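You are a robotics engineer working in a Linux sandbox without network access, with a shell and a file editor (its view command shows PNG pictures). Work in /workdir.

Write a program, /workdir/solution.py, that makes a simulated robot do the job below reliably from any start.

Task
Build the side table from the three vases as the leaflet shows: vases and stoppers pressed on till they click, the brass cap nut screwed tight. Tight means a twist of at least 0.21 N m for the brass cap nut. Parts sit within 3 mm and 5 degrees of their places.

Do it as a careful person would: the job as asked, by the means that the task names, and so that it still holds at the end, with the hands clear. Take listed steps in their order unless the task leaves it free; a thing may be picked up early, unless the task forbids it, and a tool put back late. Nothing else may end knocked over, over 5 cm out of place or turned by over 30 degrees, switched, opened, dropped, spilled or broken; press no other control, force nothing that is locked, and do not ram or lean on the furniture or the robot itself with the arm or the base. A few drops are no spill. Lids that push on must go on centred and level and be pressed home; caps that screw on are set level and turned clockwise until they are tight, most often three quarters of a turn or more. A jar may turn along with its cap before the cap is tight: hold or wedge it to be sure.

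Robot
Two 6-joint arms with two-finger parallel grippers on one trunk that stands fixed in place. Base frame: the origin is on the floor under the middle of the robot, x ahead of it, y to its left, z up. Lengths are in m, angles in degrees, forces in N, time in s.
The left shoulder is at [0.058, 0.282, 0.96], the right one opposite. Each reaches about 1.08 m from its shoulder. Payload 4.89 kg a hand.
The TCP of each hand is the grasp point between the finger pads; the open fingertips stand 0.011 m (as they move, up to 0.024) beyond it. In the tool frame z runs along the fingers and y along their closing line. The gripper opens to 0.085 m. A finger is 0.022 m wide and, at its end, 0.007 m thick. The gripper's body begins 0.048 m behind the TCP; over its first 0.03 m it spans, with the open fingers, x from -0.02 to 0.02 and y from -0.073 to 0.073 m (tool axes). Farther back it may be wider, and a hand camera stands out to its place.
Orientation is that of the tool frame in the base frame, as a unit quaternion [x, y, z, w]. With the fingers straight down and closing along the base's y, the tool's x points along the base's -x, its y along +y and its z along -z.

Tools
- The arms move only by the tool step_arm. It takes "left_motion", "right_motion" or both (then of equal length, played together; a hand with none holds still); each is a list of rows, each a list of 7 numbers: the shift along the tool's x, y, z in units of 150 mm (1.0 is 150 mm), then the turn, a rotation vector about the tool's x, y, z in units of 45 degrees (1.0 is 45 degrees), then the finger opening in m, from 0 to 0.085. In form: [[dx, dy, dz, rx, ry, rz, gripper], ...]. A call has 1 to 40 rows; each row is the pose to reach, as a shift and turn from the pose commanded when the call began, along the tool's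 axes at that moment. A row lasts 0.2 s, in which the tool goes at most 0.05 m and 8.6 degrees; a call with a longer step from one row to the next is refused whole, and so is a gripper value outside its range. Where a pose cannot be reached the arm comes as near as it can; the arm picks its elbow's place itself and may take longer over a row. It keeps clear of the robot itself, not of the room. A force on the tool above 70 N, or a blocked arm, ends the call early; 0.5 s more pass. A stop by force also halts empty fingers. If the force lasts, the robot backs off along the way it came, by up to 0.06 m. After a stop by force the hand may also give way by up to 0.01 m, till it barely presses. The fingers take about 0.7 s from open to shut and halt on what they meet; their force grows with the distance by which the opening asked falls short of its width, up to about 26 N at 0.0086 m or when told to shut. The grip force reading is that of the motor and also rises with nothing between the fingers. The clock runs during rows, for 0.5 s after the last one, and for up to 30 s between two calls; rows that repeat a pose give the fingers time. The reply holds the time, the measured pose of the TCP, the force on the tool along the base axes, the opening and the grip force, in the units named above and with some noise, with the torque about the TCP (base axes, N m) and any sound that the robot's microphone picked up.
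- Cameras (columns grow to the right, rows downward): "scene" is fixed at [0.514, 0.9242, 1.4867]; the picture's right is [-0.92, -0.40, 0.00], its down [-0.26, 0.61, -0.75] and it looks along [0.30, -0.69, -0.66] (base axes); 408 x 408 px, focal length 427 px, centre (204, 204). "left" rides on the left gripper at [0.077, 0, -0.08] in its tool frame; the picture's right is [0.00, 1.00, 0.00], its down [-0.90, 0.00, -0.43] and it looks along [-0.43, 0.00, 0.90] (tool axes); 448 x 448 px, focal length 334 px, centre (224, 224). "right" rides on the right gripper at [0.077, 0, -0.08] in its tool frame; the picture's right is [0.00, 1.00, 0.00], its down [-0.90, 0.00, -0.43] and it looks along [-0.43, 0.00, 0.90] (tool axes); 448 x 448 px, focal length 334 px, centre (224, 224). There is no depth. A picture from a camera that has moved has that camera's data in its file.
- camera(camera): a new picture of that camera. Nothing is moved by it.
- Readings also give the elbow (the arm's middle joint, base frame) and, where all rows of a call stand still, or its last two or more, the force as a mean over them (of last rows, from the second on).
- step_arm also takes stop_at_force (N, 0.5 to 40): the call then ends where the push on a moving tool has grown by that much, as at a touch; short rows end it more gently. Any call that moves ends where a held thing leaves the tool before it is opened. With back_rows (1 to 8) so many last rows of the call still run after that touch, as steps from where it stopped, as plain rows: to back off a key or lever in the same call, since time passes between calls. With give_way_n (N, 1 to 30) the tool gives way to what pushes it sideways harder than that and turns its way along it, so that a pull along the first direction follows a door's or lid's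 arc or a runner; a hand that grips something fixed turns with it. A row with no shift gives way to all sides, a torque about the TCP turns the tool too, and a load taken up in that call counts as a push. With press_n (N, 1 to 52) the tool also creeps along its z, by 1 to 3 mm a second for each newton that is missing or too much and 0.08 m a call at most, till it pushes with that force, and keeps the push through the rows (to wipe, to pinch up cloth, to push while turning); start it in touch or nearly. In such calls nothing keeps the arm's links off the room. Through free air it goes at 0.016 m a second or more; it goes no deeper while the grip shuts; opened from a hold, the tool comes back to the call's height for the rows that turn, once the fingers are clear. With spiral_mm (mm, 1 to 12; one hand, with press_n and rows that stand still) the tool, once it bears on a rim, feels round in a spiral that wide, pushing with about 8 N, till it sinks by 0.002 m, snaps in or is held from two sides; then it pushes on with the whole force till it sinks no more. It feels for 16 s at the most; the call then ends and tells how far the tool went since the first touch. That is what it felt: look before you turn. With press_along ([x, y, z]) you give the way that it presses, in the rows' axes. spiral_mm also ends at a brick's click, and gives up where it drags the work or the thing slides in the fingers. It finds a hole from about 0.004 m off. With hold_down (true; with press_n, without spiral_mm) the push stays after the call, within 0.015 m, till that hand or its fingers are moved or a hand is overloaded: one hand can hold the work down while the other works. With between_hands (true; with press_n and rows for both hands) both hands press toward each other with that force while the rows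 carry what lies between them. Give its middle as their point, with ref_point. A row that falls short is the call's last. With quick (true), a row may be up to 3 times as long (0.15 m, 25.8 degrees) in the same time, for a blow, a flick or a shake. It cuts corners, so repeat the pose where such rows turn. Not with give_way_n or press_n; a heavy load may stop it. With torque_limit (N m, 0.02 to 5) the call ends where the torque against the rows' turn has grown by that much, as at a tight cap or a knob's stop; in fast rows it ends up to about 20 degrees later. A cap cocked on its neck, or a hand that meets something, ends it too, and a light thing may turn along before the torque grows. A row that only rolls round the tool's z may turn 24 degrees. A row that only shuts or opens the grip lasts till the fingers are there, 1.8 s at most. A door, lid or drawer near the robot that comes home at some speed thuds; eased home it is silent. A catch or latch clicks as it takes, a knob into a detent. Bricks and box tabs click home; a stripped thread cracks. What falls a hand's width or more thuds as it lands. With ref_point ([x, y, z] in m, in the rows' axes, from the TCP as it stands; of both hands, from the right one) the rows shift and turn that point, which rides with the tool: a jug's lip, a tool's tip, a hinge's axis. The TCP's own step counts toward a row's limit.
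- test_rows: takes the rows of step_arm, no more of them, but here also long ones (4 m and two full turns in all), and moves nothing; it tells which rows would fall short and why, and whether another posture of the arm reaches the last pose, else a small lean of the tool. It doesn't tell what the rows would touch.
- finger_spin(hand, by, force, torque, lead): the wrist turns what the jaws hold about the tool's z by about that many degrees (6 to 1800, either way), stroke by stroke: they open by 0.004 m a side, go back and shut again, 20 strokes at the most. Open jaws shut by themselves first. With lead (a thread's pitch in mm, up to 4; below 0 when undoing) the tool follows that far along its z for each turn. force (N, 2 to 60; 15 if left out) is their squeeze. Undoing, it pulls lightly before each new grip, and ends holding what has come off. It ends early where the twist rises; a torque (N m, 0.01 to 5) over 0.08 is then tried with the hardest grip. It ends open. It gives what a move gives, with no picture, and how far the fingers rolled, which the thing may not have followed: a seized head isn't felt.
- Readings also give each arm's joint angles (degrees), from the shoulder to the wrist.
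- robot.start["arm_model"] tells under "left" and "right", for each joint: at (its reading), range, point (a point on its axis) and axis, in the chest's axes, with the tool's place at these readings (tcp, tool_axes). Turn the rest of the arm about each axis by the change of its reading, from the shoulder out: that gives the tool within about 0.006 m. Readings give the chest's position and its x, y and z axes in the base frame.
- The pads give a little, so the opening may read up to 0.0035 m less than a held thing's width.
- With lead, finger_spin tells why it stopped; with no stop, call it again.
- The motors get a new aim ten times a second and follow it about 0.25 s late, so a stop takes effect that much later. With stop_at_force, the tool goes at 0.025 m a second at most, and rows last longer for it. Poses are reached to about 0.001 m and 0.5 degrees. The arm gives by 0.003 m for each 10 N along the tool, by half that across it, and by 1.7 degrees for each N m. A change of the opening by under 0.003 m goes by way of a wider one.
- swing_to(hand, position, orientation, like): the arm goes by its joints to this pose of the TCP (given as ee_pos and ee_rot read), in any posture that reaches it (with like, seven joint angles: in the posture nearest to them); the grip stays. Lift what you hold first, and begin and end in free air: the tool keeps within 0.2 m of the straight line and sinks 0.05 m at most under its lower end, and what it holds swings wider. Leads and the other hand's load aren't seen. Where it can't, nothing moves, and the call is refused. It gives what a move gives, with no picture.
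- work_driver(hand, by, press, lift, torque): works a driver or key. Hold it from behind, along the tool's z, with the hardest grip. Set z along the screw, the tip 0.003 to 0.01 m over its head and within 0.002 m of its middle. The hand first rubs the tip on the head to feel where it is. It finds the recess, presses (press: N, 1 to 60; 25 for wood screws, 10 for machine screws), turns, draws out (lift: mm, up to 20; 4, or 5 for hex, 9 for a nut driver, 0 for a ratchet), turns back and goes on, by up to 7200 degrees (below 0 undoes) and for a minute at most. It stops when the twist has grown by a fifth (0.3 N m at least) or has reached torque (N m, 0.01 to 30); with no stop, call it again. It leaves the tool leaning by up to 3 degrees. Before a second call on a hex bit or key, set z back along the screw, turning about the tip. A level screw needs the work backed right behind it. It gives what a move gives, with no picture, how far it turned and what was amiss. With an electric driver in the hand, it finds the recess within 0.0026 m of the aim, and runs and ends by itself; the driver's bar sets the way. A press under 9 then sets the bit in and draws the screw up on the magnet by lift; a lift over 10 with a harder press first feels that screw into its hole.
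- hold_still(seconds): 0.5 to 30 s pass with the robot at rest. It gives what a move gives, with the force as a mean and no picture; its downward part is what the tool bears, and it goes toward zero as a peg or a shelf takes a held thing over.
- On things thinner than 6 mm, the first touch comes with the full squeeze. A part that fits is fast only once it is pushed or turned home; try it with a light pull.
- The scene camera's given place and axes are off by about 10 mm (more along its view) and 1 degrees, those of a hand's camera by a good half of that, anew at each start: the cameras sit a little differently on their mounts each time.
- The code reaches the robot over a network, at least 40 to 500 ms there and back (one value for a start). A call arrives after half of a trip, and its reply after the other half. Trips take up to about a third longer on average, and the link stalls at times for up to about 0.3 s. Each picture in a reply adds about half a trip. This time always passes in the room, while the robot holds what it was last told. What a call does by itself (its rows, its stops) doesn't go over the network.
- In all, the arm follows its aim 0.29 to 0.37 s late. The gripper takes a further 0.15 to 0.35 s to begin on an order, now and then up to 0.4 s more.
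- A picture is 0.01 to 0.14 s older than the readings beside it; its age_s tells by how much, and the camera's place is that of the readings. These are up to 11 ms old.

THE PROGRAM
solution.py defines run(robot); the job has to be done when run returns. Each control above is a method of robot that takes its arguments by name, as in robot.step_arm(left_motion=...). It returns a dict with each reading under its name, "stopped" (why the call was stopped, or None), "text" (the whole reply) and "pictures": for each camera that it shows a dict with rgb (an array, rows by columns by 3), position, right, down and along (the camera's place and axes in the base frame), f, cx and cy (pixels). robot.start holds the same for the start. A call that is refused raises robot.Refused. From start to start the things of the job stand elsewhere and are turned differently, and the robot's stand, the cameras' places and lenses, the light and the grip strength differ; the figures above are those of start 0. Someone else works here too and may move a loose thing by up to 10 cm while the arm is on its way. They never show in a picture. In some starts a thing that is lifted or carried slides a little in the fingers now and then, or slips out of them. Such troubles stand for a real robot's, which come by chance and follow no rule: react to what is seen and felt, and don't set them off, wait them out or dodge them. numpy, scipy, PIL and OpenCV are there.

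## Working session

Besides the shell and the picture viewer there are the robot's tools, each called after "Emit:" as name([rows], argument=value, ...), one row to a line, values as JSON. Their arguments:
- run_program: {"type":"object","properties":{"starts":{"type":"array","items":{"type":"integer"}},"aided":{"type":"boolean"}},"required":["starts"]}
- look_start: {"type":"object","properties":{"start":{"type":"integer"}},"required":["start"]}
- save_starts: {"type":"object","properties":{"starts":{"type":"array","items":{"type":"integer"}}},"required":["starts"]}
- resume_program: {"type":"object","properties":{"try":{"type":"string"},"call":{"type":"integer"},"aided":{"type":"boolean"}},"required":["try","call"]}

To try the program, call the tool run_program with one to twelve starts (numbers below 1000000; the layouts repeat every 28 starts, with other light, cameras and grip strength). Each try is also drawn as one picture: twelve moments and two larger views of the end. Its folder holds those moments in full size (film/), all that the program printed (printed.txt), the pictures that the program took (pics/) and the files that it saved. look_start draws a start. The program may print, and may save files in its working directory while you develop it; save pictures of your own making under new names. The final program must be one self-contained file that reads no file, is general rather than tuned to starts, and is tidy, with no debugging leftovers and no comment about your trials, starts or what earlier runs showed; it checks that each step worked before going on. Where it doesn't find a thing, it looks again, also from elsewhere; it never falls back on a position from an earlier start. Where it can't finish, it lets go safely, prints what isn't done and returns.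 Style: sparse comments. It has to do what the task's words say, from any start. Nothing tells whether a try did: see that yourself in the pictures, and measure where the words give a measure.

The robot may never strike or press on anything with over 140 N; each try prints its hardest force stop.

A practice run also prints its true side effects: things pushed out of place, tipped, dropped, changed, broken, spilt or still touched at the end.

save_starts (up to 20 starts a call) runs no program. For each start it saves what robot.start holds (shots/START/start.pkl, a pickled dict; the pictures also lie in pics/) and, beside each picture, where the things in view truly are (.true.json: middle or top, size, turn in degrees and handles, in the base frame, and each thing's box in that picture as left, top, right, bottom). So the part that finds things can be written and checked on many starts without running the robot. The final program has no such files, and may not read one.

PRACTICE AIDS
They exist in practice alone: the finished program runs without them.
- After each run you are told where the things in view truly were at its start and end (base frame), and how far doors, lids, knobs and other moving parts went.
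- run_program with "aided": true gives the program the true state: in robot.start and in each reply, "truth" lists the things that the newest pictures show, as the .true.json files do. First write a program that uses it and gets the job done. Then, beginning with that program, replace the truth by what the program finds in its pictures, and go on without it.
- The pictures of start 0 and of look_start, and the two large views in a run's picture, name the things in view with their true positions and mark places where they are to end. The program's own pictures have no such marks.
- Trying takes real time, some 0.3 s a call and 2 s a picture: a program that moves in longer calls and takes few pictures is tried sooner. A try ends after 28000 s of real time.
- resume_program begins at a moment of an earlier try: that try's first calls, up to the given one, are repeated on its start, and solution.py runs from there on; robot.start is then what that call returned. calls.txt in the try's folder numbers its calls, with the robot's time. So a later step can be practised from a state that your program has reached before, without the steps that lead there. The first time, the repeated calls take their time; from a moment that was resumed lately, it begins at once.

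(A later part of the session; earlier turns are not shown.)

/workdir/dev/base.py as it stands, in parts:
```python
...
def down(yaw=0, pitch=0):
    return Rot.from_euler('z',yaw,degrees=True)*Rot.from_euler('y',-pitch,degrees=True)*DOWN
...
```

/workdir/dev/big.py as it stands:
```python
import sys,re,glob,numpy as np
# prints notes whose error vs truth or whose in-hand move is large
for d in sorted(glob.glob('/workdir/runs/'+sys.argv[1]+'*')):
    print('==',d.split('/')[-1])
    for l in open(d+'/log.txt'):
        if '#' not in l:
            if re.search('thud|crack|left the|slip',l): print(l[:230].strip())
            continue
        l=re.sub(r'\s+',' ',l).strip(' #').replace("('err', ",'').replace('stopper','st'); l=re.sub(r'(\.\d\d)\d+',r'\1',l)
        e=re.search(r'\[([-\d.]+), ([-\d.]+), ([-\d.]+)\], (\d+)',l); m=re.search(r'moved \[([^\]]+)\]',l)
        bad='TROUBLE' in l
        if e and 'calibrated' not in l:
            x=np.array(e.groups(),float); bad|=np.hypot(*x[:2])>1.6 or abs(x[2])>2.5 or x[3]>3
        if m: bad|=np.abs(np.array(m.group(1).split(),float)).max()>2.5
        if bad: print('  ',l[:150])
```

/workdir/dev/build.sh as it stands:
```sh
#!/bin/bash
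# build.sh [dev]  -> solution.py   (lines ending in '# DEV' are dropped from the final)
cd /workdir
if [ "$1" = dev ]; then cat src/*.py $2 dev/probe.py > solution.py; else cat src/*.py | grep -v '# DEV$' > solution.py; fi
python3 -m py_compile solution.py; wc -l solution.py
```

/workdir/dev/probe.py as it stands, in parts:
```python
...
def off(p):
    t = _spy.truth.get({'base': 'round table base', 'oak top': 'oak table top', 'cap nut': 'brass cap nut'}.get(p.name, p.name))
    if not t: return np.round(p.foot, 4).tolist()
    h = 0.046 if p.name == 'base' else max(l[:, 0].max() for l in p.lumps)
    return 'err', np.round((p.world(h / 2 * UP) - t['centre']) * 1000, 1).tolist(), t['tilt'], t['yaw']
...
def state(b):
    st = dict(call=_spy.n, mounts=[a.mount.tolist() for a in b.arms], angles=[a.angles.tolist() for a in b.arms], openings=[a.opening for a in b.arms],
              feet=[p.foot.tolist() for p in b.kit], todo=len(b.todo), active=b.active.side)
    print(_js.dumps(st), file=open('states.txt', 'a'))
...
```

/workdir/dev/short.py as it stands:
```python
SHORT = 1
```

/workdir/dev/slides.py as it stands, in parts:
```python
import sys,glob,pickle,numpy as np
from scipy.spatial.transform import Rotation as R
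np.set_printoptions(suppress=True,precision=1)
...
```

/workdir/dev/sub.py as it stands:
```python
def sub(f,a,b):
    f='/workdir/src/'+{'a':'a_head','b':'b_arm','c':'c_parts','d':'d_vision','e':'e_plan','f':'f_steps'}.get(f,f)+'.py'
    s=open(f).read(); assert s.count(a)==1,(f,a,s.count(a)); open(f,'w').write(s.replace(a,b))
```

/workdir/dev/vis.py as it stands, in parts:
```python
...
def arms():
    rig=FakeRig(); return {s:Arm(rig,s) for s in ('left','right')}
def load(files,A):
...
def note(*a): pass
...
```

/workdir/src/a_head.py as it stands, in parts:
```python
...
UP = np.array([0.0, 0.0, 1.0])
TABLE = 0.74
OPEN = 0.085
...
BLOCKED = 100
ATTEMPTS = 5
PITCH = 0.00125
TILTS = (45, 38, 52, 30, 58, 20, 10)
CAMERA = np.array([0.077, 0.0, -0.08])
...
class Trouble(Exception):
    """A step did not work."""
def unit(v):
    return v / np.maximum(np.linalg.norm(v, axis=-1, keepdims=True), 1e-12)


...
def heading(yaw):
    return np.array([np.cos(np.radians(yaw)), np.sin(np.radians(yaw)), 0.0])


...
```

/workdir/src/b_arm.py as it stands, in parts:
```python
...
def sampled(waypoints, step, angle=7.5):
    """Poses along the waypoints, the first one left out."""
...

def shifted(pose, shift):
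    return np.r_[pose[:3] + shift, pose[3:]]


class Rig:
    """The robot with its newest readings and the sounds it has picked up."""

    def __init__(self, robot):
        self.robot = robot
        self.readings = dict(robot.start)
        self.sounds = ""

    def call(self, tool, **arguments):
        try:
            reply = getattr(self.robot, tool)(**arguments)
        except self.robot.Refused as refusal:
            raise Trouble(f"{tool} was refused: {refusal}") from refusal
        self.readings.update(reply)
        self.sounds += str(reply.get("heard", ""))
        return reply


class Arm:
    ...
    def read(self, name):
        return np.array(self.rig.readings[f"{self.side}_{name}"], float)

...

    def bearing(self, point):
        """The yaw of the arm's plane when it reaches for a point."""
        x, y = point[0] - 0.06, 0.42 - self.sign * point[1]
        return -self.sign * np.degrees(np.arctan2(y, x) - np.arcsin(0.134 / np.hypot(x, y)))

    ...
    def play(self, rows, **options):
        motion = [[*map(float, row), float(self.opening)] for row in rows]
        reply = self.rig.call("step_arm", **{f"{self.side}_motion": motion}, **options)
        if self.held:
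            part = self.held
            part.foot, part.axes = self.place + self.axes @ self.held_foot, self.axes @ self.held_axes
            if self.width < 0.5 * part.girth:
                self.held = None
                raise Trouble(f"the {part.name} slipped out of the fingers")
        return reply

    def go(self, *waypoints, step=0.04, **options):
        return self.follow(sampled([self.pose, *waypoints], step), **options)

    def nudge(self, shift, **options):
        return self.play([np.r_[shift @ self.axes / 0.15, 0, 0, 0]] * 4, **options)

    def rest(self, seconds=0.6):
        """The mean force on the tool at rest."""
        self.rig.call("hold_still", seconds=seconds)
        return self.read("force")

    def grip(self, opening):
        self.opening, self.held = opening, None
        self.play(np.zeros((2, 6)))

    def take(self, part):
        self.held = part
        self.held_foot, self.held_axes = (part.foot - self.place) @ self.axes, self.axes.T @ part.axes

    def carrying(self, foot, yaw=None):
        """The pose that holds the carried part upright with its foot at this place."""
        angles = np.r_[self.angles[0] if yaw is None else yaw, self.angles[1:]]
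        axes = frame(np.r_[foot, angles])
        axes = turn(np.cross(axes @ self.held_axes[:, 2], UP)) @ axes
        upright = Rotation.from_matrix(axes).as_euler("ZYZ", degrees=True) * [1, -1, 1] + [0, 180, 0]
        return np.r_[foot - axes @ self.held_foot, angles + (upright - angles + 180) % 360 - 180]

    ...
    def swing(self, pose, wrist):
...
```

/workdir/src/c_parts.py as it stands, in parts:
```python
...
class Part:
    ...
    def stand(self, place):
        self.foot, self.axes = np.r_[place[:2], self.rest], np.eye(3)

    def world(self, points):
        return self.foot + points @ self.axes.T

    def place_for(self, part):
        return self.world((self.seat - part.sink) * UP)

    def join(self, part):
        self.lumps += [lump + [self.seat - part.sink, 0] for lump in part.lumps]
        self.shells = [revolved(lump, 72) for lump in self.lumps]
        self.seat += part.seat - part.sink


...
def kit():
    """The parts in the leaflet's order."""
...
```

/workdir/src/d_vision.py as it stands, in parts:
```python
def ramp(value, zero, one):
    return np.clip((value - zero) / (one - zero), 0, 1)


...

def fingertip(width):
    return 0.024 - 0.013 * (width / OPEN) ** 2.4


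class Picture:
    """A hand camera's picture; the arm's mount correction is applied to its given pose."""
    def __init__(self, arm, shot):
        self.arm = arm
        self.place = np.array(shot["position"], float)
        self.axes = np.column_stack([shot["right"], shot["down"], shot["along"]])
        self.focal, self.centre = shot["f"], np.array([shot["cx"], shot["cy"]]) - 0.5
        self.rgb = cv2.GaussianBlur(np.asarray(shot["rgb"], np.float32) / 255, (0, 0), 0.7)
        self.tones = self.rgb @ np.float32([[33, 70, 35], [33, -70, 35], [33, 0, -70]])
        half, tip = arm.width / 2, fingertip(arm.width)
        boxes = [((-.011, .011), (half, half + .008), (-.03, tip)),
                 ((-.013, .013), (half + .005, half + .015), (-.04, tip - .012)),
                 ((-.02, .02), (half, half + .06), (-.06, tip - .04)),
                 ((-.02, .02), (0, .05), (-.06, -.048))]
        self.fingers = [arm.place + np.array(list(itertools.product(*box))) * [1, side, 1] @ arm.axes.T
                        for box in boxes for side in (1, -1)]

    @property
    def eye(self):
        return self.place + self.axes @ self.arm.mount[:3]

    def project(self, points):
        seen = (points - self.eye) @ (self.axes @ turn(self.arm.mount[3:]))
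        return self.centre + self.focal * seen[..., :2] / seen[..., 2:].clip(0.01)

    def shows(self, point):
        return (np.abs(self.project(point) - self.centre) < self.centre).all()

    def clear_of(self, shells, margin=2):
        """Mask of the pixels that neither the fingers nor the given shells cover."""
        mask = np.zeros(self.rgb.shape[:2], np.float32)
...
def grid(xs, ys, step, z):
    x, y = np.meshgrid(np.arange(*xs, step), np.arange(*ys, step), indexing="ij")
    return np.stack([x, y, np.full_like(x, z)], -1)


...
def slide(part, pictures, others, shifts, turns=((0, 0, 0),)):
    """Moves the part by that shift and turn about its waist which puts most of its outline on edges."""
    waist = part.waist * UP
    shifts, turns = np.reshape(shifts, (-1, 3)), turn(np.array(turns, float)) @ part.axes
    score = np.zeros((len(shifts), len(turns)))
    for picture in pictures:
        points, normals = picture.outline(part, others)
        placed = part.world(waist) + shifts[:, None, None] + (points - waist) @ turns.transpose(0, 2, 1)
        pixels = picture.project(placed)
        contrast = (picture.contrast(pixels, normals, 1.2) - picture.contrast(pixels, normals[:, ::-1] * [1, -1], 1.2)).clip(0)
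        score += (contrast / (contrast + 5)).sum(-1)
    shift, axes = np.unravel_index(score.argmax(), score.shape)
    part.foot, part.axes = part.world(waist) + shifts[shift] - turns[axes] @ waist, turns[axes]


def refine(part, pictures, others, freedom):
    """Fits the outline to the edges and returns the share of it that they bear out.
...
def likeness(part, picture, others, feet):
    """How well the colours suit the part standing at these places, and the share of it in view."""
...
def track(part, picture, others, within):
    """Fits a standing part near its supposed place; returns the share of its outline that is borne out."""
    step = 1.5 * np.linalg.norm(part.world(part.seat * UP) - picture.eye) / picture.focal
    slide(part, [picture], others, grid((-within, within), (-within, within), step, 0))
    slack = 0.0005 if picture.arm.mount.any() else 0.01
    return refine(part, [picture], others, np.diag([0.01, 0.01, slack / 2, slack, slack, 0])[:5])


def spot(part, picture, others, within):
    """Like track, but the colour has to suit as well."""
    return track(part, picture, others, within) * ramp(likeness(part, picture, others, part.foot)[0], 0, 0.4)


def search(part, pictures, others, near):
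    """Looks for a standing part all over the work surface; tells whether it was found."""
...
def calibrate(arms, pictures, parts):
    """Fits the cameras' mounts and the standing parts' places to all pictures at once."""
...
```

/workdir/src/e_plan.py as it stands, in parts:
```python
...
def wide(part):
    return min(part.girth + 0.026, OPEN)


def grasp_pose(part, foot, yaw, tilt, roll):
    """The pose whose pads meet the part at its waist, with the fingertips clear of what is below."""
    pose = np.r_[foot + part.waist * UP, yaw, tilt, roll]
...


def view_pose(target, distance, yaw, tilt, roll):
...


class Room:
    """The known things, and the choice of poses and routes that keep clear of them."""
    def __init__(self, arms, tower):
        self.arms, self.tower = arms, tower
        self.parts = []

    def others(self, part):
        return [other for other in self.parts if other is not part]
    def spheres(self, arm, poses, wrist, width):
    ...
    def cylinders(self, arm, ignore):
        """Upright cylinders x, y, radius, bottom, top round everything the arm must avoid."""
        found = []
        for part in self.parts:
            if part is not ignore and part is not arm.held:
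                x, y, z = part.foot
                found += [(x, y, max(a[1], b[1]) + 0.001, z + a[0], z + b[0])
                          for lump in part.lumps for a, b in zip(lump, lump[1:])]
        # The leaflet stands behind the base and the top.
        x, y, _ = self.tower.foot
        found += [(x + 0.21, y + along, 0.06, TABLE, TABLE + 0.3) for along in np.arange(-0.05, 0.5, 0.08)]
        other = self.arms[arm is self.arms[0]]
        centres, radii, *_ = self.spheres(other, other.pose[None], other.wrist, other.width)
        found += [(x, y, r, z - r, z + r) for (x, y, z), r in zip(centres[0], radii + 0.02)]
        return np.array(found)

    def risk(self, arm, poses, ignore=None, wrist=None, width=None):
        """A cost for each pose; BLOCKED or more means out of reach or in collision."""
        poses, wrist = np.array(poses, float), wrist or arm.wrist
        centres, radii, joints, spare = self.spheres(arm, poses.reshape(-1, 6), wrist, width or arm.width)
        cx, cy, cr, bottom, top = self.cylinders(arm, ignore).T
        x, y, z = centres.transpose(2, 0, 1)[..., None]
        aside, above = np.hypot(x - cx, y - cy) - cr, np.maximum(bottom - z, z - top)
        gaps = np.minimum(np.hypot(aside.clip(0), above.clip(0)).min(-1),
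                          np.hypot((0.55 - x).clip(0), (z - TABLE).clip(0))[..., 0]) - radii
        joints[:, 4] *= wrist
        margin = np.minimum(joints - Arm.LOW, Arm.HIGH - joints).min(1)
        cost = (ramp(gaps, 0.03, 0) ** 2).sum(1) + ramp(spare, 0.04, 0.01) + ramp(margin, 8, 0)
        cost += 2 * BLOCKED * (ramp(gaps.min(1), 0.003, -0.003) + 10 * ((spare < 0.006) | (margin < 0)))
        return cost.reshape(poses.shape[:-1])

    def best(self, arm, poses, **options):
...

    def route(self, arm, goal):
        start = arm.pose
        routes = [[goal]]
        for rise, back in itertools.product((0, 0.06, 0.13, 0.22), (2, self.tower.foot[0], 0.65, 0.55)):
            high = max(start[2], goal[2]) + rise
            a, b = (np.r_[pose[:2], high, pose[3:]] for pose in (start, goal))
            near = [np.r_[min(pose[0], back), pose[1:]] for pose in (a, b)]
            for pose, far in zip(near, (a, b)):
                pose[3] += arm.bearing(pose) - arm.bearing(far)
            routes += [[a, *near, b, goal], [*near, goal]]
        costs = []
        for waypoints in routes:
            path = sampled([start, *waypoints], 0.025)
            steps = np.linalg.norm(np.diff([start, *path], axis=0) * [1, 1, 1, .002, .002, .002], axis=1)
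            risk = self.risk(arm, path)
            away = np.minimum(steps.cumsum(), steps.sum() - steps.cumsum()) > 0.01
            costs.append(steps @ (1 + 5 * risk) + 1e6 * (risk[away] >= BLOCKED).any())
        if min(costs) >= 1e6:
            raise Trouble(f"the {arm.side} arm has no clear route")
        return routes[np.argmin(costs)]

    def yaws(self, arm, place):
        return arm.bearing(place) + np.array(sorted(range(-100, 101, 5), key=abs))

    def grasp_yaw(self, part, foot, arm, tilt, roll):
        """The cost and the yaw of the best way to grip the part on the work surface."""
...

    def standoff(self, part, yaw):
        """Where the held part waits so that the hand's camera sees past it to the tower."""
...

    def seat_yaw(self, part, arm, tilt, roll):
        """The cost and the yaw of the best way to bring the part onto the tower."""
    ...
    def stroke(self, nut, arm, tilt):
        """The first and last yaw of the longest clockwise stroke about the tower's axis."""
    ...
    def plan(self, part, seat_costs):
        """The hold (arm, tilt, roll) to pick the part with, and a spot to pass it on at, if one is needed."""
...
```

```bash
cd /workdir; cp -r src /tmp/src_v1; python3 - <<'E'
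exec(open('dev/sub.py').read())
sub('a','from scipy.spatial','from scipy.sparse.csgraph import dijkstra\nfrom scipy.spatial')
sub('a','PITCH = 0.00125\n','ENGAGED = 0.0095\nTHREAD = 0.0077\nPITCH = 0.00125\n')
s=open('src/e_plan.py').read()
a=s.index('    def route('); b=s.index('    def yaws(')
s=s[:a]+'''    def toll(self, arm, start, goal):
        """The mean risk of a straight move, which may leave a tight spot but not enter one."""
        risk = self.risk(arm, [start, *sampled([start, goal], 0.02)])
        blocked = risk[:-1] >= BLOCKED
        return np.inf if (blocked[1:] > blocked[:-1]).any() else risk.mean()

    def route(self, arm, goal):
        """The cheapest way over stops that lie above and behind both ends."""
        start, stops = arm.pose, []
        high = max(start[2], goal[2])
        for pose in (start, goal):
            for x, z in itertools.product((pose[0], pose[0] - 0.08, 0.65, 0.55),
                                          (pose[2] + 0.05, pose[2] + 0.12, high, high + 0.12, high + 0.22)):
                place = [min(x, pose[0]), pose[1], z]
                stops.append(np.r_[place, pose[3] + arm.bearing(place) - arm.bearing(pose), pose[4:]])
        stops = np.unique(stops, axis=0)
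        stops = np.r_[[start, goal], stops[self.risk(arm, stops) < BLOCKED]]
        costs = np.linalg.norm((stops[:, None] - stops) * [1, 1, 1, .001, .001, .001], axis=-1) + 0.03
        tried = set()
        while True:
            totals, before = dijkstra(costs, indices=0, return_predecessors=True)
            if np.isinf(totals[1]):
                raise Trouble(f"the {arm.side} arm has no clear route")
            chain = [1]
            while chain[0]:
                chain.insert(0, before[chain[0]])
            legs = set(zip(chain, chain[1:])) - tried
            if not legs:
                return stops[chain[1:]]
            tried |= legs
            for a, b in legs:
                costs[a, b] *= 1 + 3 * self.toll(arm, stops[a], stops[b])

'''+s[b:]
open('src/e_plan.py','w').write(s)
sub('e','''        # The leaflet stands behind the base and the top.
        x, y, _ = self.tower.foot
        found += [(x + 0.21, y + along, 0.06, TABLE, TABLE + 0.3) for along in np.arange(-0.05, 0.5, 0.08)]
        other = self.arms[arm is self.arms[0]]
        centres, radii, *_ = self.spheres(other, other.pose[None], other.wrist, other.width)
        found += [(x, y, r, z - r, z + r) for (x, y, z), r in zip(centres[0], radii + 0.02)]
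        return np.array(found)
''','''        if not ignore:
            other = arm.other
            centres, radii, *_ = self.spheres(other, other.pose[None], other.wrist, other.width)
            found += [(x, y, r, z - r, z + r) for (x, y, z), r in zip(centres[0], radii + 0.02)]
        return np.array(found)
''')
sub('e','''        """Upright cylinders x, y, radius, bottom, top round everything the arm must avoid."""
        found = []
''','''        """Upright cylinders x, y, radius, bottom, top round everything the arm must avoid.

        Work on a part is planned without that part and without the other arm, which will make way.
        """
        found = list(self.leaflet)
''')
sub('e','''        self.parts = []

''','''        self.parts, self.leaflet = [], []

    def fence_leaflet(self):
        """Closes the strip behind the base and the top, as far as no part stands in it."""
        x, y = self.tower.foot[:2] + [0.21, -0.07]
        free = max([y] + [part.foot[1] + part.radius + 0.08 for part in self.parts if part.foot[0] > x - 0.1])
        self.leaflet = [(x, along, 0.06, TABLE, TABLE + 0.3) for along in np.arange(free, y + 0.57, 0.08)]

''')
sub('e','''        cost += 2 * BLOCKED''','''        cost += ramp((centres[..., 2] - radii).min(1) - TABLE, 0.15, 0.08)
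        cost += 2 * BLOCKED''')
sub('b','''        self.sounds = ""

''','''        self.sounds = ""
        self.arms = Arm(self, "left"), Arm(self, "right")

''')
sub('b','''    @property
    def place(self):''','''    @property
    def other(self):
        return self.rig.arms[self.sign > 0]

    @property
    def place(self):''')
sub('b','''    def bearing(self''','''    def boxes(self):
        """The corners of boxes round the fingers and the palm."""
        half, tip = self.width / 2, fingertip(self.width)
        boxes = [((-.011, .011), (half, half + .008), (-.03, tip)),
                 ((-.013, .013), (half + .005, half + .015), (-.04, tip - .012)),
                 ((-.02, .02), (half, half + .06), (-.06, tip - .04)),
                 ((-.02, .02), (0, .05), (-.06, -.048))]
        return [self.place + np.array(list(itertools.product(*box))) * [1, side, 1] @ self.axes.T
                for box in boxes for side in (1, -1)]

    def bearing(self''')
s=open('src/d_vision.py').read()
a=s.index('        half, tip = arm.width'); b=s.index('\n    @property\n    def eye')
s=s[:a]+'''        self.fingers = [box for box in arm.boxes() + arm.other.boxes() if ((box - self.place) @ self.axes[:, 2]).min() > 0.02]
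'''+s[b:]
ft='''def fingertip(width):
    return 0.024 - 0.013 * (width / OPEN) ** 2.4


'''
open('src/d_vision.py','w').write(s.replace(ft,''))
sub('b','class Rig:',ft.replace('(width / OPEN)','abs(width / OPEN)')+'class Rig:')
sub('d','''    shift, axes = np.unravel_index''','''    score *= 1 - 3 * np.linalg.norm(shifts, axis=1)[:, None] - 0.3 * angles
    shift, axes = np.unravel_index''')
sub('d','''    shifts, turns = np.reshape''','''    angles = np.linalg.norm(turns, axis=1)
    shifts, turns = np.reshape''')
E
cat > src/f_steps.py <<'E'
class Builder:
    def __init__(self, robot):
        self.rig = Rig(robot)
        self.left, self.right = self.arms = self.rig.arms
        self.tower, *_, self.top, self.nut = self.kit = kit()
        self.room = Room(self.arms, self.tower)
        self.todo = self.kit[1:]
        self.worker = self.home = None

    def build(self):
        self.survey()
        for part in list(self.todo):
            state(self)  # DEV
            step = {self.top: self.lay_top, self.nut: self.screw_nut}.get(part, self.press_on)
            self.rig.sounds = ""
            for _ in range(ATTEMPTS):
                try:
                    step(part)
                    break
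                except Trouble as trouble:
                    print(f"{part.name}: {trouble}")
                    note('TROUBLE', trouble)  # DEV
                    self.let_go()
            else:
                raise Trouble(f"gave up on the {part.name}")
            self.tower.join(part)
            self.room.parts.remove(part)
            self.todo.remove(part)

    # Getting about

    def travel(self, arm, goal):
        if arm.go(*self.room.route(arm, goal), step=0.03 if arm.held else 0.04):
            raise Trouble(f"the {arm.side} arm was stopped on its way")

    def creep(self, arm, goal):
        if arm.go(goal, step=0.01, stop_at_force=5):
            raise Trouble(f"the {arm.side} hand met something")

    def park(self, arm):
        place = np.array([0.52, 0.05 + 0.55 * arm.sign, 1.15])
        self.turn_wrist(arm, 1)
        if np.linalg.norm(arm.place - place) > 0.03:
            self.travel(arm, np.r_[place, arm.bearing(place), 35, np.clip(arm.angles[2], -150, 150)])

    def turn_wrist(self, arm, wrist):
        """Swings between the usual posture and the one that lets the hand lie level and low."""
        place = np.array([0.56, 0.52 * arm.sign, 1.1])
        poses = {1: np.r_[place, 10 * arm.sign, 60, -90], -1: np.r_[place, 10 * arm.sign, 86, 90]}
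        if arm.wrist != wrist:
            self.travel(arm, poses[-wrist])
            arm.swing(poses[wrist], wrist)

    # Looking

    def view(self, arm, target, distance, tilt, roll):
        way = np.sign(roll) or arm.sign
        poses = [view_pose(target, distance + more, arm.bearing(target) + way * by, tilt, roll)
                 for more in (0, 0.06, -0.05, 0.12) for by in (20, 30, 40, 10, 55, 0)]
        self.travel(arm, self.room.best(arm, poses))
        return arm.picture()

    def watch(self, arm, target, distance=0.3):
        """Points the free hand's camera at a place from its own side."""
        poses = [view_pose(target, distance + more, arm.bearing(target) + by, tilt, 180 * np.sign(by))
                 for more, tilt in ((0, 82), (0.03, 85), (0.06, 88), (0.05, 70))
                 for by in -arm.sign * np.array([30, 20, 40, 50, -15, -25])]
        self.turn_wrist(arm, 1)
        self.travel(arm, self.room.best(arm, poses))

    def pictures(self):
        return [arm.picture() for arm in self.arms if arm.wrist > 0]

    def survey(self):
        """Finds all parts and learns how the hand cameras sit on their mounts."""
        pictures = self.pictures()
        for arm, y in ((self.left, 0.36), (self.right, -0.1)):
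            arm.go(np.array([0.66, y, 1.2, 0, 0, 0]))
            pictures.append(arm.picture())
        self.tower.stand([0.8, 0.2])
        self.gather([self.top, self.tower], pictures)
        self.room.fence_leaflet()
        for arm, aside in ((self.left, 0.1), (self.right, -0.25)):
            target = self.tower.foot + [0, aside, 0.02]
            for ahead, *sight in ((0, 0.42, 25, 0), (-0.03, 0.38, 10, -90), (0.05, 0.4, 70, -180), (0.03, 0.36, 40, -180)):
                with contextlib.suppress(Trouble):
                    pictures.append(self.view(arm, target + [ahead, 0, 0], *sight))
            self.park(self.left)
        self.gather(self.kit, pictures)
        for part in self.kit:
            if part not in self.room.parts:
                part.stand(self.tower.foot + [0, 0.27 if part is self.top else -0.25, 0])
                pictures += self.find(part)
                self.room.parts.append(part)
        misfit = calibrate(self.arms, pictures, self.kit)
        note('calibrated', misfit, [a.mount for a in self.arms], [off(p) for p in self.kit])  # DEV
        if misfit > 0.4:
            raise Trouble("the pictures do not agree with each other")
        self.room.fence_leaflet()

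    def gather(self, parts, pictures):
        # Glare can turn any stopper white, so the white one is sought last.
        for part in sorted(parts, key=lambda part: (part.name == "white stopper", -part.radius)):
            if part not in self.room.parts and search(part, pictures, self.room.parts, self.tower.foot):
                self.room.parts.append(part)

    def look_down(self, place, tilt, roll):
        arm = self.left if place[1] > self.tower.foot[1] else self.right
        self.park(arm.other)
        self.turn_wrist(arm, 1)
        arm.opening = OPEN
        return self.view(arm, np.r_[place[:2], TABLE], 0.42, tilt, roll if arm.angles[2] > 0 else -roll)

    def find(self, part):
        """Looks for a part from one place after another; returns the pictures."""
        pictures, last = [], part.foot
        part.stand(last)
        for aside, tilt, roll in (((0, 0), 45, 180), ((0, 0), 10, 90), ((0, -0.15), 50, 180), ((0, 0.15), 50, 180),
                                  ((-0.12, 0), 10, 90), ((0.1, -0.3), 60, 180), ((0, 0.3), 30, 90)):
            with contextlib.suppress(Trouble):
                pictures.append(self.look_down(last[:2] + aside, tilt, roll))
                if len(pictures) > 1 and search(part, pictures, self.room.others(part), last):
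                    note('found', part.name, off(part))  # DEV
                    return pictures
        raise Trouble(f"the {part.name} is nowhere to be seen standing")

    def review(self, part):
        """Checks that the part and its neighbours stand where they did, and finds those that do not."""
        part.stand(part.foot)
        picture = self.look_down(part.foot, 45, 180)
        for thing in self.todo:
            others = self.room.others(thing)
            if thing is part or likeness(thing, picture, others, thing.foot)[1] > 0.9:
                if not stands(thing, picture, others, update=False):
                    with contextlib.suppress(*[Trouble] * (thing is not part)):
                        self.find(thing)

    def follow_part(self, picture, part):
        if not stands(part, picture, self.room.others(part)):
            raise Trouble("it is not where it was")

    def follow_tower(self, pictures):
        """Fits the tower in the pictures; returns how far it was from where it was thought to be."""
        tower, others = self.tower, self.room.others(self.tower)
        last = tower.foot
        for attempt in range(2):
            tower.stand(tower.foot)
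            slide(tower, pictures, others, grid((-0.008, 0.008), (-0.008, 0.008), 0.001, 0))
            sure = refine(tower, pictures, others, np.diag([0.01, 0.01, 0.0002, 0.001, 0.001, 0])[:5])
            note('tower', round(sure, 2), off(tower), tower.world(tower.seat * UP))  # DEV
            if sure > 0.45:
                return np.linalg.norm(tower.foot - last)
            tower.stand(last)
            if attempt or not search(tower, pictures, others, last):
                self.let_go()
                self.find(tower)
                raise Trouble("the base was not where it had been")

    def measure_hold(self, arm, pictures):
        """Fits the held part in the pictures; returns how far its foot was from where it was thought to be."""
        part, others = arm.held, self.room.others(arm.held)
        last, across = part.foot, arm.axes[:, 1]
        if part is self.top:
            slide(part, pictures, others, np.outer(np.linspace(-0.012, 0.008, 21), UP),
                  np.outer(np.linspace(-0.1, 0.1, 21), arm.axes[:, 0]))
            slide(part, pictures, others, grid((-0.03, 0.03), (-0.03, 0.03), 0.001, 0))
            freedom = np.diag([0.01, 0.01, 0.003, 0.02, 0.02, 0])[:5]
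        else:
            ahead = unit(np.cross(across, UP))
            shifts = [a * ahead - b * UP for a in np.linspace(-0.012, 0.012, 31) for b in np.linspace(-0.003, 0.012, 11)]
            angles = np.linspace(-0.2, 0.2, 31 if part.waist > 0.05 else 7)
            slide(part, pictures, others, shifts, np.outer(angles, across))
            slide(part, pictures, others, np.zeros(3), np.outer(angles / 2, ahead))
            freedom = np.array([[*0.005 * ahead, 0, 0, 0], [*0.001 * across, 0, 0, 0], [*0.003 * UP, 0, 0, 0],
                                [0, 0, 0, *0.03 * across], [0, 0, 0, *0.01 * ahead]])
        sure = refine(part, pictures, others, freedom)
        note('hold', part.name, round(sure, 2), 'moved', (part.foot - last) * 1000, 'tilt', np.degrees(part.axes[:2, 2]), off(part))  # DEV
        if sure < 0.4:
            arm.carry_along()
            raise Trouble("it cannot be made out in the fingers")
        arm.take(part)
        return np.linalg.norm((part.foot - last)[:2])

    def on_tower(self, part, arm):
        """Looks whether a part that was let go over the tower rests on it, and fits its height."""
        seat, last = self.tower.place_for(part), part.foot
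        if np.linalg.norm((last - seat)[:2]) > 0.03:
            return False
        self.park(arm.other)
        self.watch(arm, seat + part.belly * UP)
        pictures, others = [arm.picture()], self.room.others(part)
        part.foot, part.axes = seat, np.eye(3)
        slide(part, pictures, others, np.outer(np.arange(-0.001, 0.011, 0.0005), UP))
        sure = refine(part, pictures, others, np.diag([0.0003, 0.0003, 0.003, 0.005, 0.005, 0])[:5])
        note('on tower', part.name, round(sure, 2), self.height_over(part), off(part))  # DEV
        return sure > 0.45

    def height_over(self, part):
        return part.foot[2] - self.tower.place_for(part)[2]

    # Picking up and putting down

    def close_on(self, arm, part):
        arm.grip(0)
        if abs(arm.width - part.girth) > 0.004:
            raise Trouble("the fingers did not close on it")
        arm.take(part)

    def hover(self, arm, part, pose):
        self.park(arm.other)
        arm.opening = wide(part)
        self.travel(arm, pose)
        self.worker = arm

    def pick(self, part, hold):
        arm = hold[0]
        angles = self.room.grasp_yaw(part, part.foot, *hold)[1], *hold[1:]
        self.hover(arm, part, grasp_pose(part, part.foot + 0.09 * UP, *angles))
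        self.follow_part(arm.picture(), part)
        for rise in (0.045, 0, 0):
            self.creep(arm, grasp_pose(part, part.foot + rise * UP, *angles))
            self.follow_part(arm.picture(), part)
            if np.linalg.norm(grasp_pose(part, part.foot, *angles)[:3] - arm.place) < 0.0012:
                break
        self.home = part.foot
        self.close_on(arm, part)
        arm.go(shifted(arm.pose, 0.03 * UP), step=0.01)

    def put_down(self, arm, spot, yaw):
        part = arm.held
        self.travel(arm, arm.carrying(spot + 0.03 * UP, yaw))
        arm.go(arm.carrying(spot - 0.005 * UP), step=0.003, stop_at_force=2)
        self.release(arm, part)
        part.stand(spot)

    def release(self, arm, part):
        arm.grip(wide(part))
        self.worker = None
        away = -0.07 * heading(arm.angles[0]) if part is self.top else 0.045 * UP
        with contextlib.suppress(Trouble):
            arm.go(shifted(arm.pose, away), step=0.02)

    def fetch(self, part, seat_costs):
        """Gets the part into a hand that can fit it; returns that arm."""
        self.review(part)
        hold, spot = self.room.plan(part, seat_costs)
        if spot is not None:
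            self.pick(part, hold)
            self.put_down(hold[0], spot, self.room.grasp_yaw(part, spot, *hold)[1])
            self.review(part)
            hold, spot = self.room.plan(part, seat_costs)
        self.pick(part, hold)
        return hold[0]

    def let_go(self):
        """Frees the working hand; what it holds stays on the tower if it is caught there, or else goes back."""
        arm, part = self.worker, self.todo[0]
        if arm and arm.held and np.linalg.norm(part.foot - self.tower.place_for(part)) > ENGAGED:
            with contextlib.suppress(Trouble):
                self.creep(arm, shifted(arm.pose, 0.02 * UP))
            with contextlib.suppress(Trouble):
                self.park(arm.other)
                yaw = 0 if part is self.top else self.room.grasp_yaw(part, self.home, arm, *arm.angles[1:])[1]
                if arm.held:
                    self.put_down(arm, self.home, yaw)
            if arm.held:
                raise Trouble(f"the {part.name} cannot be put down")
        if self.worker:
            self.release(arm, part)

    # Fitting

    def lower(self, arm, gap, touch):
        """Lines the held part up over the tower and lets it down until it has caught."""
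        part = arm.held
        for harder in (0, 2, 4):
            for _ in range(4):
                arm.go(arm.carrying(self.tower.place_for(part) + gap * UP), step=0.02)
                if self.measure_hold(arm, self.pictures()) < 0.0015:
                    break
            arm.go(arm.carrying(self.tower.place_for(part) + gap * UP),
                   arm.carrying(self.tower.place_for(part) - 0.005 * UP), step=0.003, stop_at_force=touch + harder)
            note('lowered', part.name, self.height_over(part), off(part))  # DEV
            if self.height_over(part) < ENGAGED:
                return
            self.creep(arm, shifted(arm.pose, 0.012 * UP))
            self.follow_tower(self.pictures())
        raise Trouble("it does not go on")

    def push(self, arm, force):
        """Pushes the held part down, giving way sideways."""
        for _ in range(10):
            felt = arm.read("force")
            if felt[2] > force or self.height_over(arm.held) < -0.005:
                return
            arm.nudge(np.r_[0.0001 * felt[:2], -0.003])

    def clicked(self):
        return "snap" in self.rig.sounds.rpartition("pop")[2]

    def press_on(self, part):
        seats = {hold: self.room.seat_yaw(part, *hold) for hold in itertools.product(self.arms, TILTS, (180, -180))}
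        costs = {(arm, tilt, roll): cost + abs(tilt - 45) / 5 + (roll * arm.sign > 0)
                 for (arm, tilt, roll), (cost, _) in seats.items()}
        if self.on_tower(part, self.left):
            arm, *angles = hold = min(costs, key=costs.get)
            self.hover(arm, part, grasp_pose(part, part.foot + 0.05 * UP, seats[hold][1], *angles))
        else:
            arm = self.fetch(part, costs)
            for _ in range(3):
                yaw = self.room.seat_yaw(part, arm, *arm.angles[1:])[1]
                self.travel(arm, arm.carrying(self.room.standoff(part, yaw), yaw))
                self.watch(arm.other, self.tower.place_for(part) + part.belly * UP)
                pictures = self.pictures()
                self.measure_hold(arm, pictures)
                if self.follow_tower(pictures) < 0.01:
                    break
                self.park(arm.other)
            self.lower(arm, 0.028, 5)
            self.push(arm, 9)
        # The fingers may rest on the part below, so they take hold higher up to press again.
        for force in (14, 21):
            if not self.clicked():
                arm.grip(wide(part))
                part.foot, part.axes = self.tower.place_for(part) + 0.002 * UP, np.eye(3)
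                self.creep(arm, grasp_pose(part, part.foot + 0.005 * UP, *arm.angles))
                self.close_on(arm, part)
                self.push(arm, force)
                note('REGRIP', self.rig.sounds)  # DEV
        note('pressed', self.rig.sounds, self.height_over(part), off(part))  # DEV
        if not self.clicked():
            raise Trouble("it did not click home")
        self.release(arm, part)

    def lay_top(self, top):
        left, right = self.arms

        def rim(out):
            return np.r_[top.foot + [-0.112 - out, 0, 0.013], 0, 86, 90]

        if not self.on_tower(top, right):
            self.review(top)
            self.turn_wrist(left, -1)
            self.hover(left, top, shifted(rim(0.07), 0.01 * UP))
            self.watch(right, top.foot, 0.42)
            for out in (0.04, 0, 0):
                self.follow_part(right.picture(), top)
                if np.linalg.norm(left.place - rim(0)[:3]) > 0.003:
                    self.creep(left, rim(out))
            self.home = top.foot
            self.close_on(left, top)
            left.go(shifted(left.pose, 0.04 * UP), step=0.01)
            self.measure_hold(left, self.pictures())
            self.watch(right, self.tower.place_for(top))
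            self.follow_tower(self.pictures())
            over = self.tower.place_for(top) + 0.05 * UP
            self.travel(left, self.room.best(left, [left.carrying(over, left.bearing(over) - by) for by in (10, 20, 0, 30)]))
            self.measure_hold(left, self.pictures())
            self.lower(left, 0.031, 2)
            self.release(left, top)
            if not self.on_tower(top, right):
                raise Trouble("it does not lie on the tower")
        if self.height_over(top) > 0.003:
            raise Trouble("it is not down on the stopper")

    def screw_nut(self, nut):
        left, right = self.arms
        strokes = {tilt: self.room.stroke(nut, left, tilt) for tilt in (15, 20, 25, 30, 35)}
        costs = {(left, tilt, 0): 2000 / max(first - last, 1) + tilt / 20 for tilt, (first, last) in strokes.items()}
        tilt = min(costs, key=costs.get)[1]
        if self.on_tower(nut, right):
            height = self.height_over(nut)
            self.hover(left, nut, grasp_pose(nut, nut.foot + 0.04 * UP, np.mean(strokes[tilt]), tilt, 0))
            self.creep(left, shifted(left.pose, -0.036 * UP))
        else:
            self.fetch(nut, costs)
            first, last = self.room.stroke(nut, left, left.angles[1])
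            seat = self.tower.place_for(nut)
            self.travel(left, left.carrying(seat + 0.035 * UP, max(last, left.bearing(seat) - 20)))
            self.watch(right, seat)
            pictures = self.pictures()
            self.measure_hold(left, pictures)
            self.follow_tower(pictures)
            self.lower(left, 0.018, 3)
            self.park(right)
            height = self.start_thread(left, first, last)
        self.tighten(left, height, tilt, *strokes[tilt])
        self.release(left, nut)
        if 'SHORT' in globals(): return self.on_tower(nut, right)  # DEV
        if not self.on_tower(nut, right) or self.height_over(nut) > 0.003:
            raise Trouble("it is not down on the top")

    def wind(self, arm, yaw):
        """Turns the held nut about its axis to this yaw; tells whether it resisted."""
        foot, start = np.r_[self.tower.place_for(self.nut)[:2], self.nut.foot[2]], arm.angles[0]
        path = [arm.carrying(foot - PITCH * max(start - angle, 0) / 360 * UP, angle) for angle in arc(start, yaw)]
        return arm.go(*path, settle=0, torque_limit=0.2)

    def start_thread(self, arm, first, last):
        """Turns the nut on until a light pull does not lift it; returns how far it still has to go down."""
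        for _ in range(3):
            self.push(arm, 2)
            self.wind(arm, first)
            self.push(arm, 2)
            if not self.wind(arm, last):
                arm.nudge((0.002 + 0.0006 * arm.read("force")[2]) * UP)
                pull = arm.rest()[2]
                note('pull', pull, off(self.nut))  # DEV
                if pull < -2:
                    arm.nudge(-0.002 * UP)
                    return THREAD - PITCH * (first - last) / 360
        self.wind(arm, (first + last) / 2)
        self.creep(arm, shifted(arm.pose, 0.015 * UP))
        raise Trouble("its thread does not take")

    def twist(self, arm):
        """The torque about the tower's axis with which the nut resists being turned clockwise."""
        lever = arm.place - self.tower.place_for(self.nut)
        force = arm.rest()
        return (arm.read("torque") + np.cross(lever, force))[2]

    def tighten(self, arm, height, tilt, first, last):
        nut, seat = self.nut, self.tower.place_for(self.nut)
        while height > -0.004:
            arm.grip(nut.girth + 0.014)
            nut.foot, nut.axes = seat + max(height, 0) * UP, np.eye(3)
            arm.go(*(grasp_pose(nut, nut.foot + 0.003 * UP, yaw, tilt, 0) for yaw in arc(arm.angles[0], first)))
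            arm.go(grasp_pose(nut, nut.foot, first, tilt, 0))
            self.close_on(arm, nut)
            while arm.angles[0] > last + 1 and self.wind(arm, last):
                twists = []
                while arm.angles[0] > last - 3 and (len(twists) < 5 or twists[-1] > 0.1):
                    arm.go(arm.carrying(nut.foot, arm.angles[0] - 1.5))
                    twists.append((self.twist(arm) + self.twist(arm)) / 2)
                    note('twist', twists[-1], off(nut))  # DEV
                    if twists[-1] > 0.29 or len(twists) > 8 and min(twists[-4:]) > 0.24:
                        print(f"The cap nut holds a twist of {twists[-1]:.2f} N m.")
                        return
            height -= PITCH * (first - arm.angles[0]) / 360
            note('stroke', height, off(nut))  # DEV
            if 'SHORT' in globals(): return  # DEV
        raise Trouble("it does not get tight")


def run(robot):
    builder = Builder(robot)
    try:
        builder.build()
        print("The side table is built.")
    except Trouble as trouble:
        print(f"Stopped: {trouble}. Not fitted: {', '.join(part.name for part in builder.todo)}.")
        with contextlib.suppress(Trouble):
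            builder.let_go()
    for arm in builder.arms:
        with contextlib.suppress(Trouble):
            if not arm.held:
                builder.park(arm)
E
python3 - <<'E'
exec(open('/workdir/dev/sub.py').read())
sub('b','def shifted(','''def arc(start, end):
    return np.linspace(start, end, int(abs(end - start) / 7.2) + 2)[1:]


def shifted(''')
sub('d','def spot(','''def stands(part, picture, others, update=True):
    """Tells whether the part still stands where it was last seen."""
    last = part.foot
    sure = track(part, picture, others, 0.005)
    note('spot' if update else 'review', part.name, round(sure, 2), off(part))  # DEV
    there = sure > 0.42 and np.linalg.norm(part.foot - last) < 0.005
    part.stand(part.foot if there and update else last)
    return there


def spot(''')
E
cd /workdir; sed -i "s/rig=FakeRig(); return {s:Arm(rig,s) for s in ('left','right')}/rig=FakeRig(); rig.readings={}; rig.arms=Arm(rig,'left'),Arm(rig,'right'); return dict(zip(('left','right'),rig.arms))/" dev/vis.py
sed -i "s/, active=b.active.side//; s/    b.active = b.arms.*/    b.room.fence_leaflet()/; s/todo=len(b.todo))/todo=len(b.todo), z=0)/" dev/probe.py; sed -i "s/bad='TROUBLE' in l/bad=bool(re.search('TROUBLE|REGRIP|found',l))/; s/thud|crack/thud|pop|crack/" dev/big.py; dev/build.sh dev dev/short.py
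```

```text
1253 solution.py
```

```bash
cd /workdir; python3 - <<'E'
exec(open('/workdir/dev/sub.py').read())
sub('b','''        if self.held:
            part = self.held
            part.foot, part.axes = self.place + self.axes @ self.held_foot, self.axes @ self.held_axes
            if self.width < 0.5 * part.girth:
                self.held = None
                raise Trouble(f"the {part.name} slipped out of the fingers")
        return reply
''','''        if self.held:
            self.carry_along()
            if self.width < 0.5 * self.held.girth:
                self.held = None
                raise Trouble("it slipped out of the fingers")
        return reply
''')
sub('b','''    def carrying(''','''    def carry_along(self):
        self.held.foot, self.held.axes = self.place + self.axes @ self.held_foot, self.axes @ self.held_axes

    def carrying(''')
sub('f','''            if thing is part or likeness(thing, picture, others, thing.foot)[1] > 0.9:
                if not stands(thing, picture, others, update=False):
                    with contextlib.suppress(*[Trouble] * (thing is not part)):
                        self.find(thing)
''','''            shown = thing is part or likeness(thing, picture, others, thing.foot)[1] > 0.9
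            if shown and not stands(thing, picture, others, update=False):
                self.find(thing)
''')
E
dev/build.sh dev dev/short.py
```

```text
1254 solution.py
```

Emit:
run_program(starts=[9,10], aided=true)

```text
start 9: the program ran to its end; ended at 617 s after 286 calls; force stops 0; side effects: none; picture: runs/024_start9/film.png
truly, at the start (base frame, m): round table base middle [0.735, 0.075, 0.763], turned -87.0 degrees; oak table top middle [0.75, 0.35, 0.796], turned -90.0 degrees; white vase middle [0.983, -0.084, 0.806], turned -60.0 degrees; white stopper middle [0.752, -0.21, 0.762], turned -84.0 degrees; teal vase middle [0.854, -0.231, 0.799], turned 96.0 degrees; teal stopper middle [0.741, -0.313, 0.762], turned 179.0 degrees; yellow vase middle [0.661, -0.118, 0.792], turned -88.0 degrees; yellow stopper middle [0.625, -0.246, 0.764], turned -88.0 degrees; brass cap nut middle [0.682, -0.317, 0.748], turned 179.0 degrees; leaflet middle [0.998, 0.32, 0.887], turned -91.0 degrees
truly, at the end (base frame, m): round table base middle [0.735, 0.076, 0.763], turned -87.0 degrees; oak table top middle [0.735, 0.075, 1.163], turned -116.0 degrees; white vase middle [0.735, 0.076, 0.834], turned -50.0 degrees; yellow stopper middle [0.735, 0.076, 1.155], turned -59.0 degrees; brass cap nut middle [0.735, 0.076, 1.185], turned -35.0 degrees
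teal stopper: it is not where it was
The side table is built.

start 10: the program ran to its end; ended at 330 s after 162 calls; force stops 0; side effects: none; picture: runs/024_start10/film.png
truly, at the start (base frame, m): round table base middle [0.755, 0.122, 0.763], turned -76.0 degrees; oak table top middle [0.75, 0.4, 0.796], turned -90.0 degrees; white vase middle [0.857, -0.1, 0.806], turned 93.0 degrees; white stopper middle [0.743, -0.16, 0.762], turned -102.0 degrees; teal vase middle [0.882, -0.245, 0.799], turned -2.0 degrees; teal stopper middle [0.779, -0.262, 0.762], turned -105.0 degrees; yellow vase middle [0.735, -0.065, 0.792], turned -90.0 degrees; yellow stopper middle [0.651, -0.137, 0.764], turned -4.0 degrees; brass cap nut middle [0.648, -0.222, 0.748], turned 25.0 degrees
truly, at the end (base frame, m): round table base middle [0.755, 0.122, 0.763], turned -76.0 degrees; oak table top middle [0.75, 0.4, 0.796], turned -90.0 degrees; white vase middle [0.755, 0.122, 0.834], turned 106.0 degrees; white stopper middle [0.755, 0.122, 0.908], turned -139.0 degrees; teal vase middle [0.969, -0.281, 0.789], turned 20.0 degrees; teal stopper middle [0.779, -0.262, 0.762], turned -105.0 degrees; yellow vase middle [0.735, -0.065, 0.792], turned -90.0 degrees; yellow stopper middle [0.651, -0.137, 0.764], turned -4.0 degrees; brass cap nut middle [0.648, -0.222, 0.748], turned 25.0 degrees
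teal vase: it slipped out of the fingers
teal vase: the teal vase is nowhere to be seen standing
teal vase: it is not where it was
teal vase: the teal vase is nowhere to be seen standing
teal vase: the teal vase is nowhere to be seen standing
Stopped: gave up on the teal vase. Not fitted: teal vase, teal stopper, yellow vase, yellow stopper, oak top, cap nut.
```

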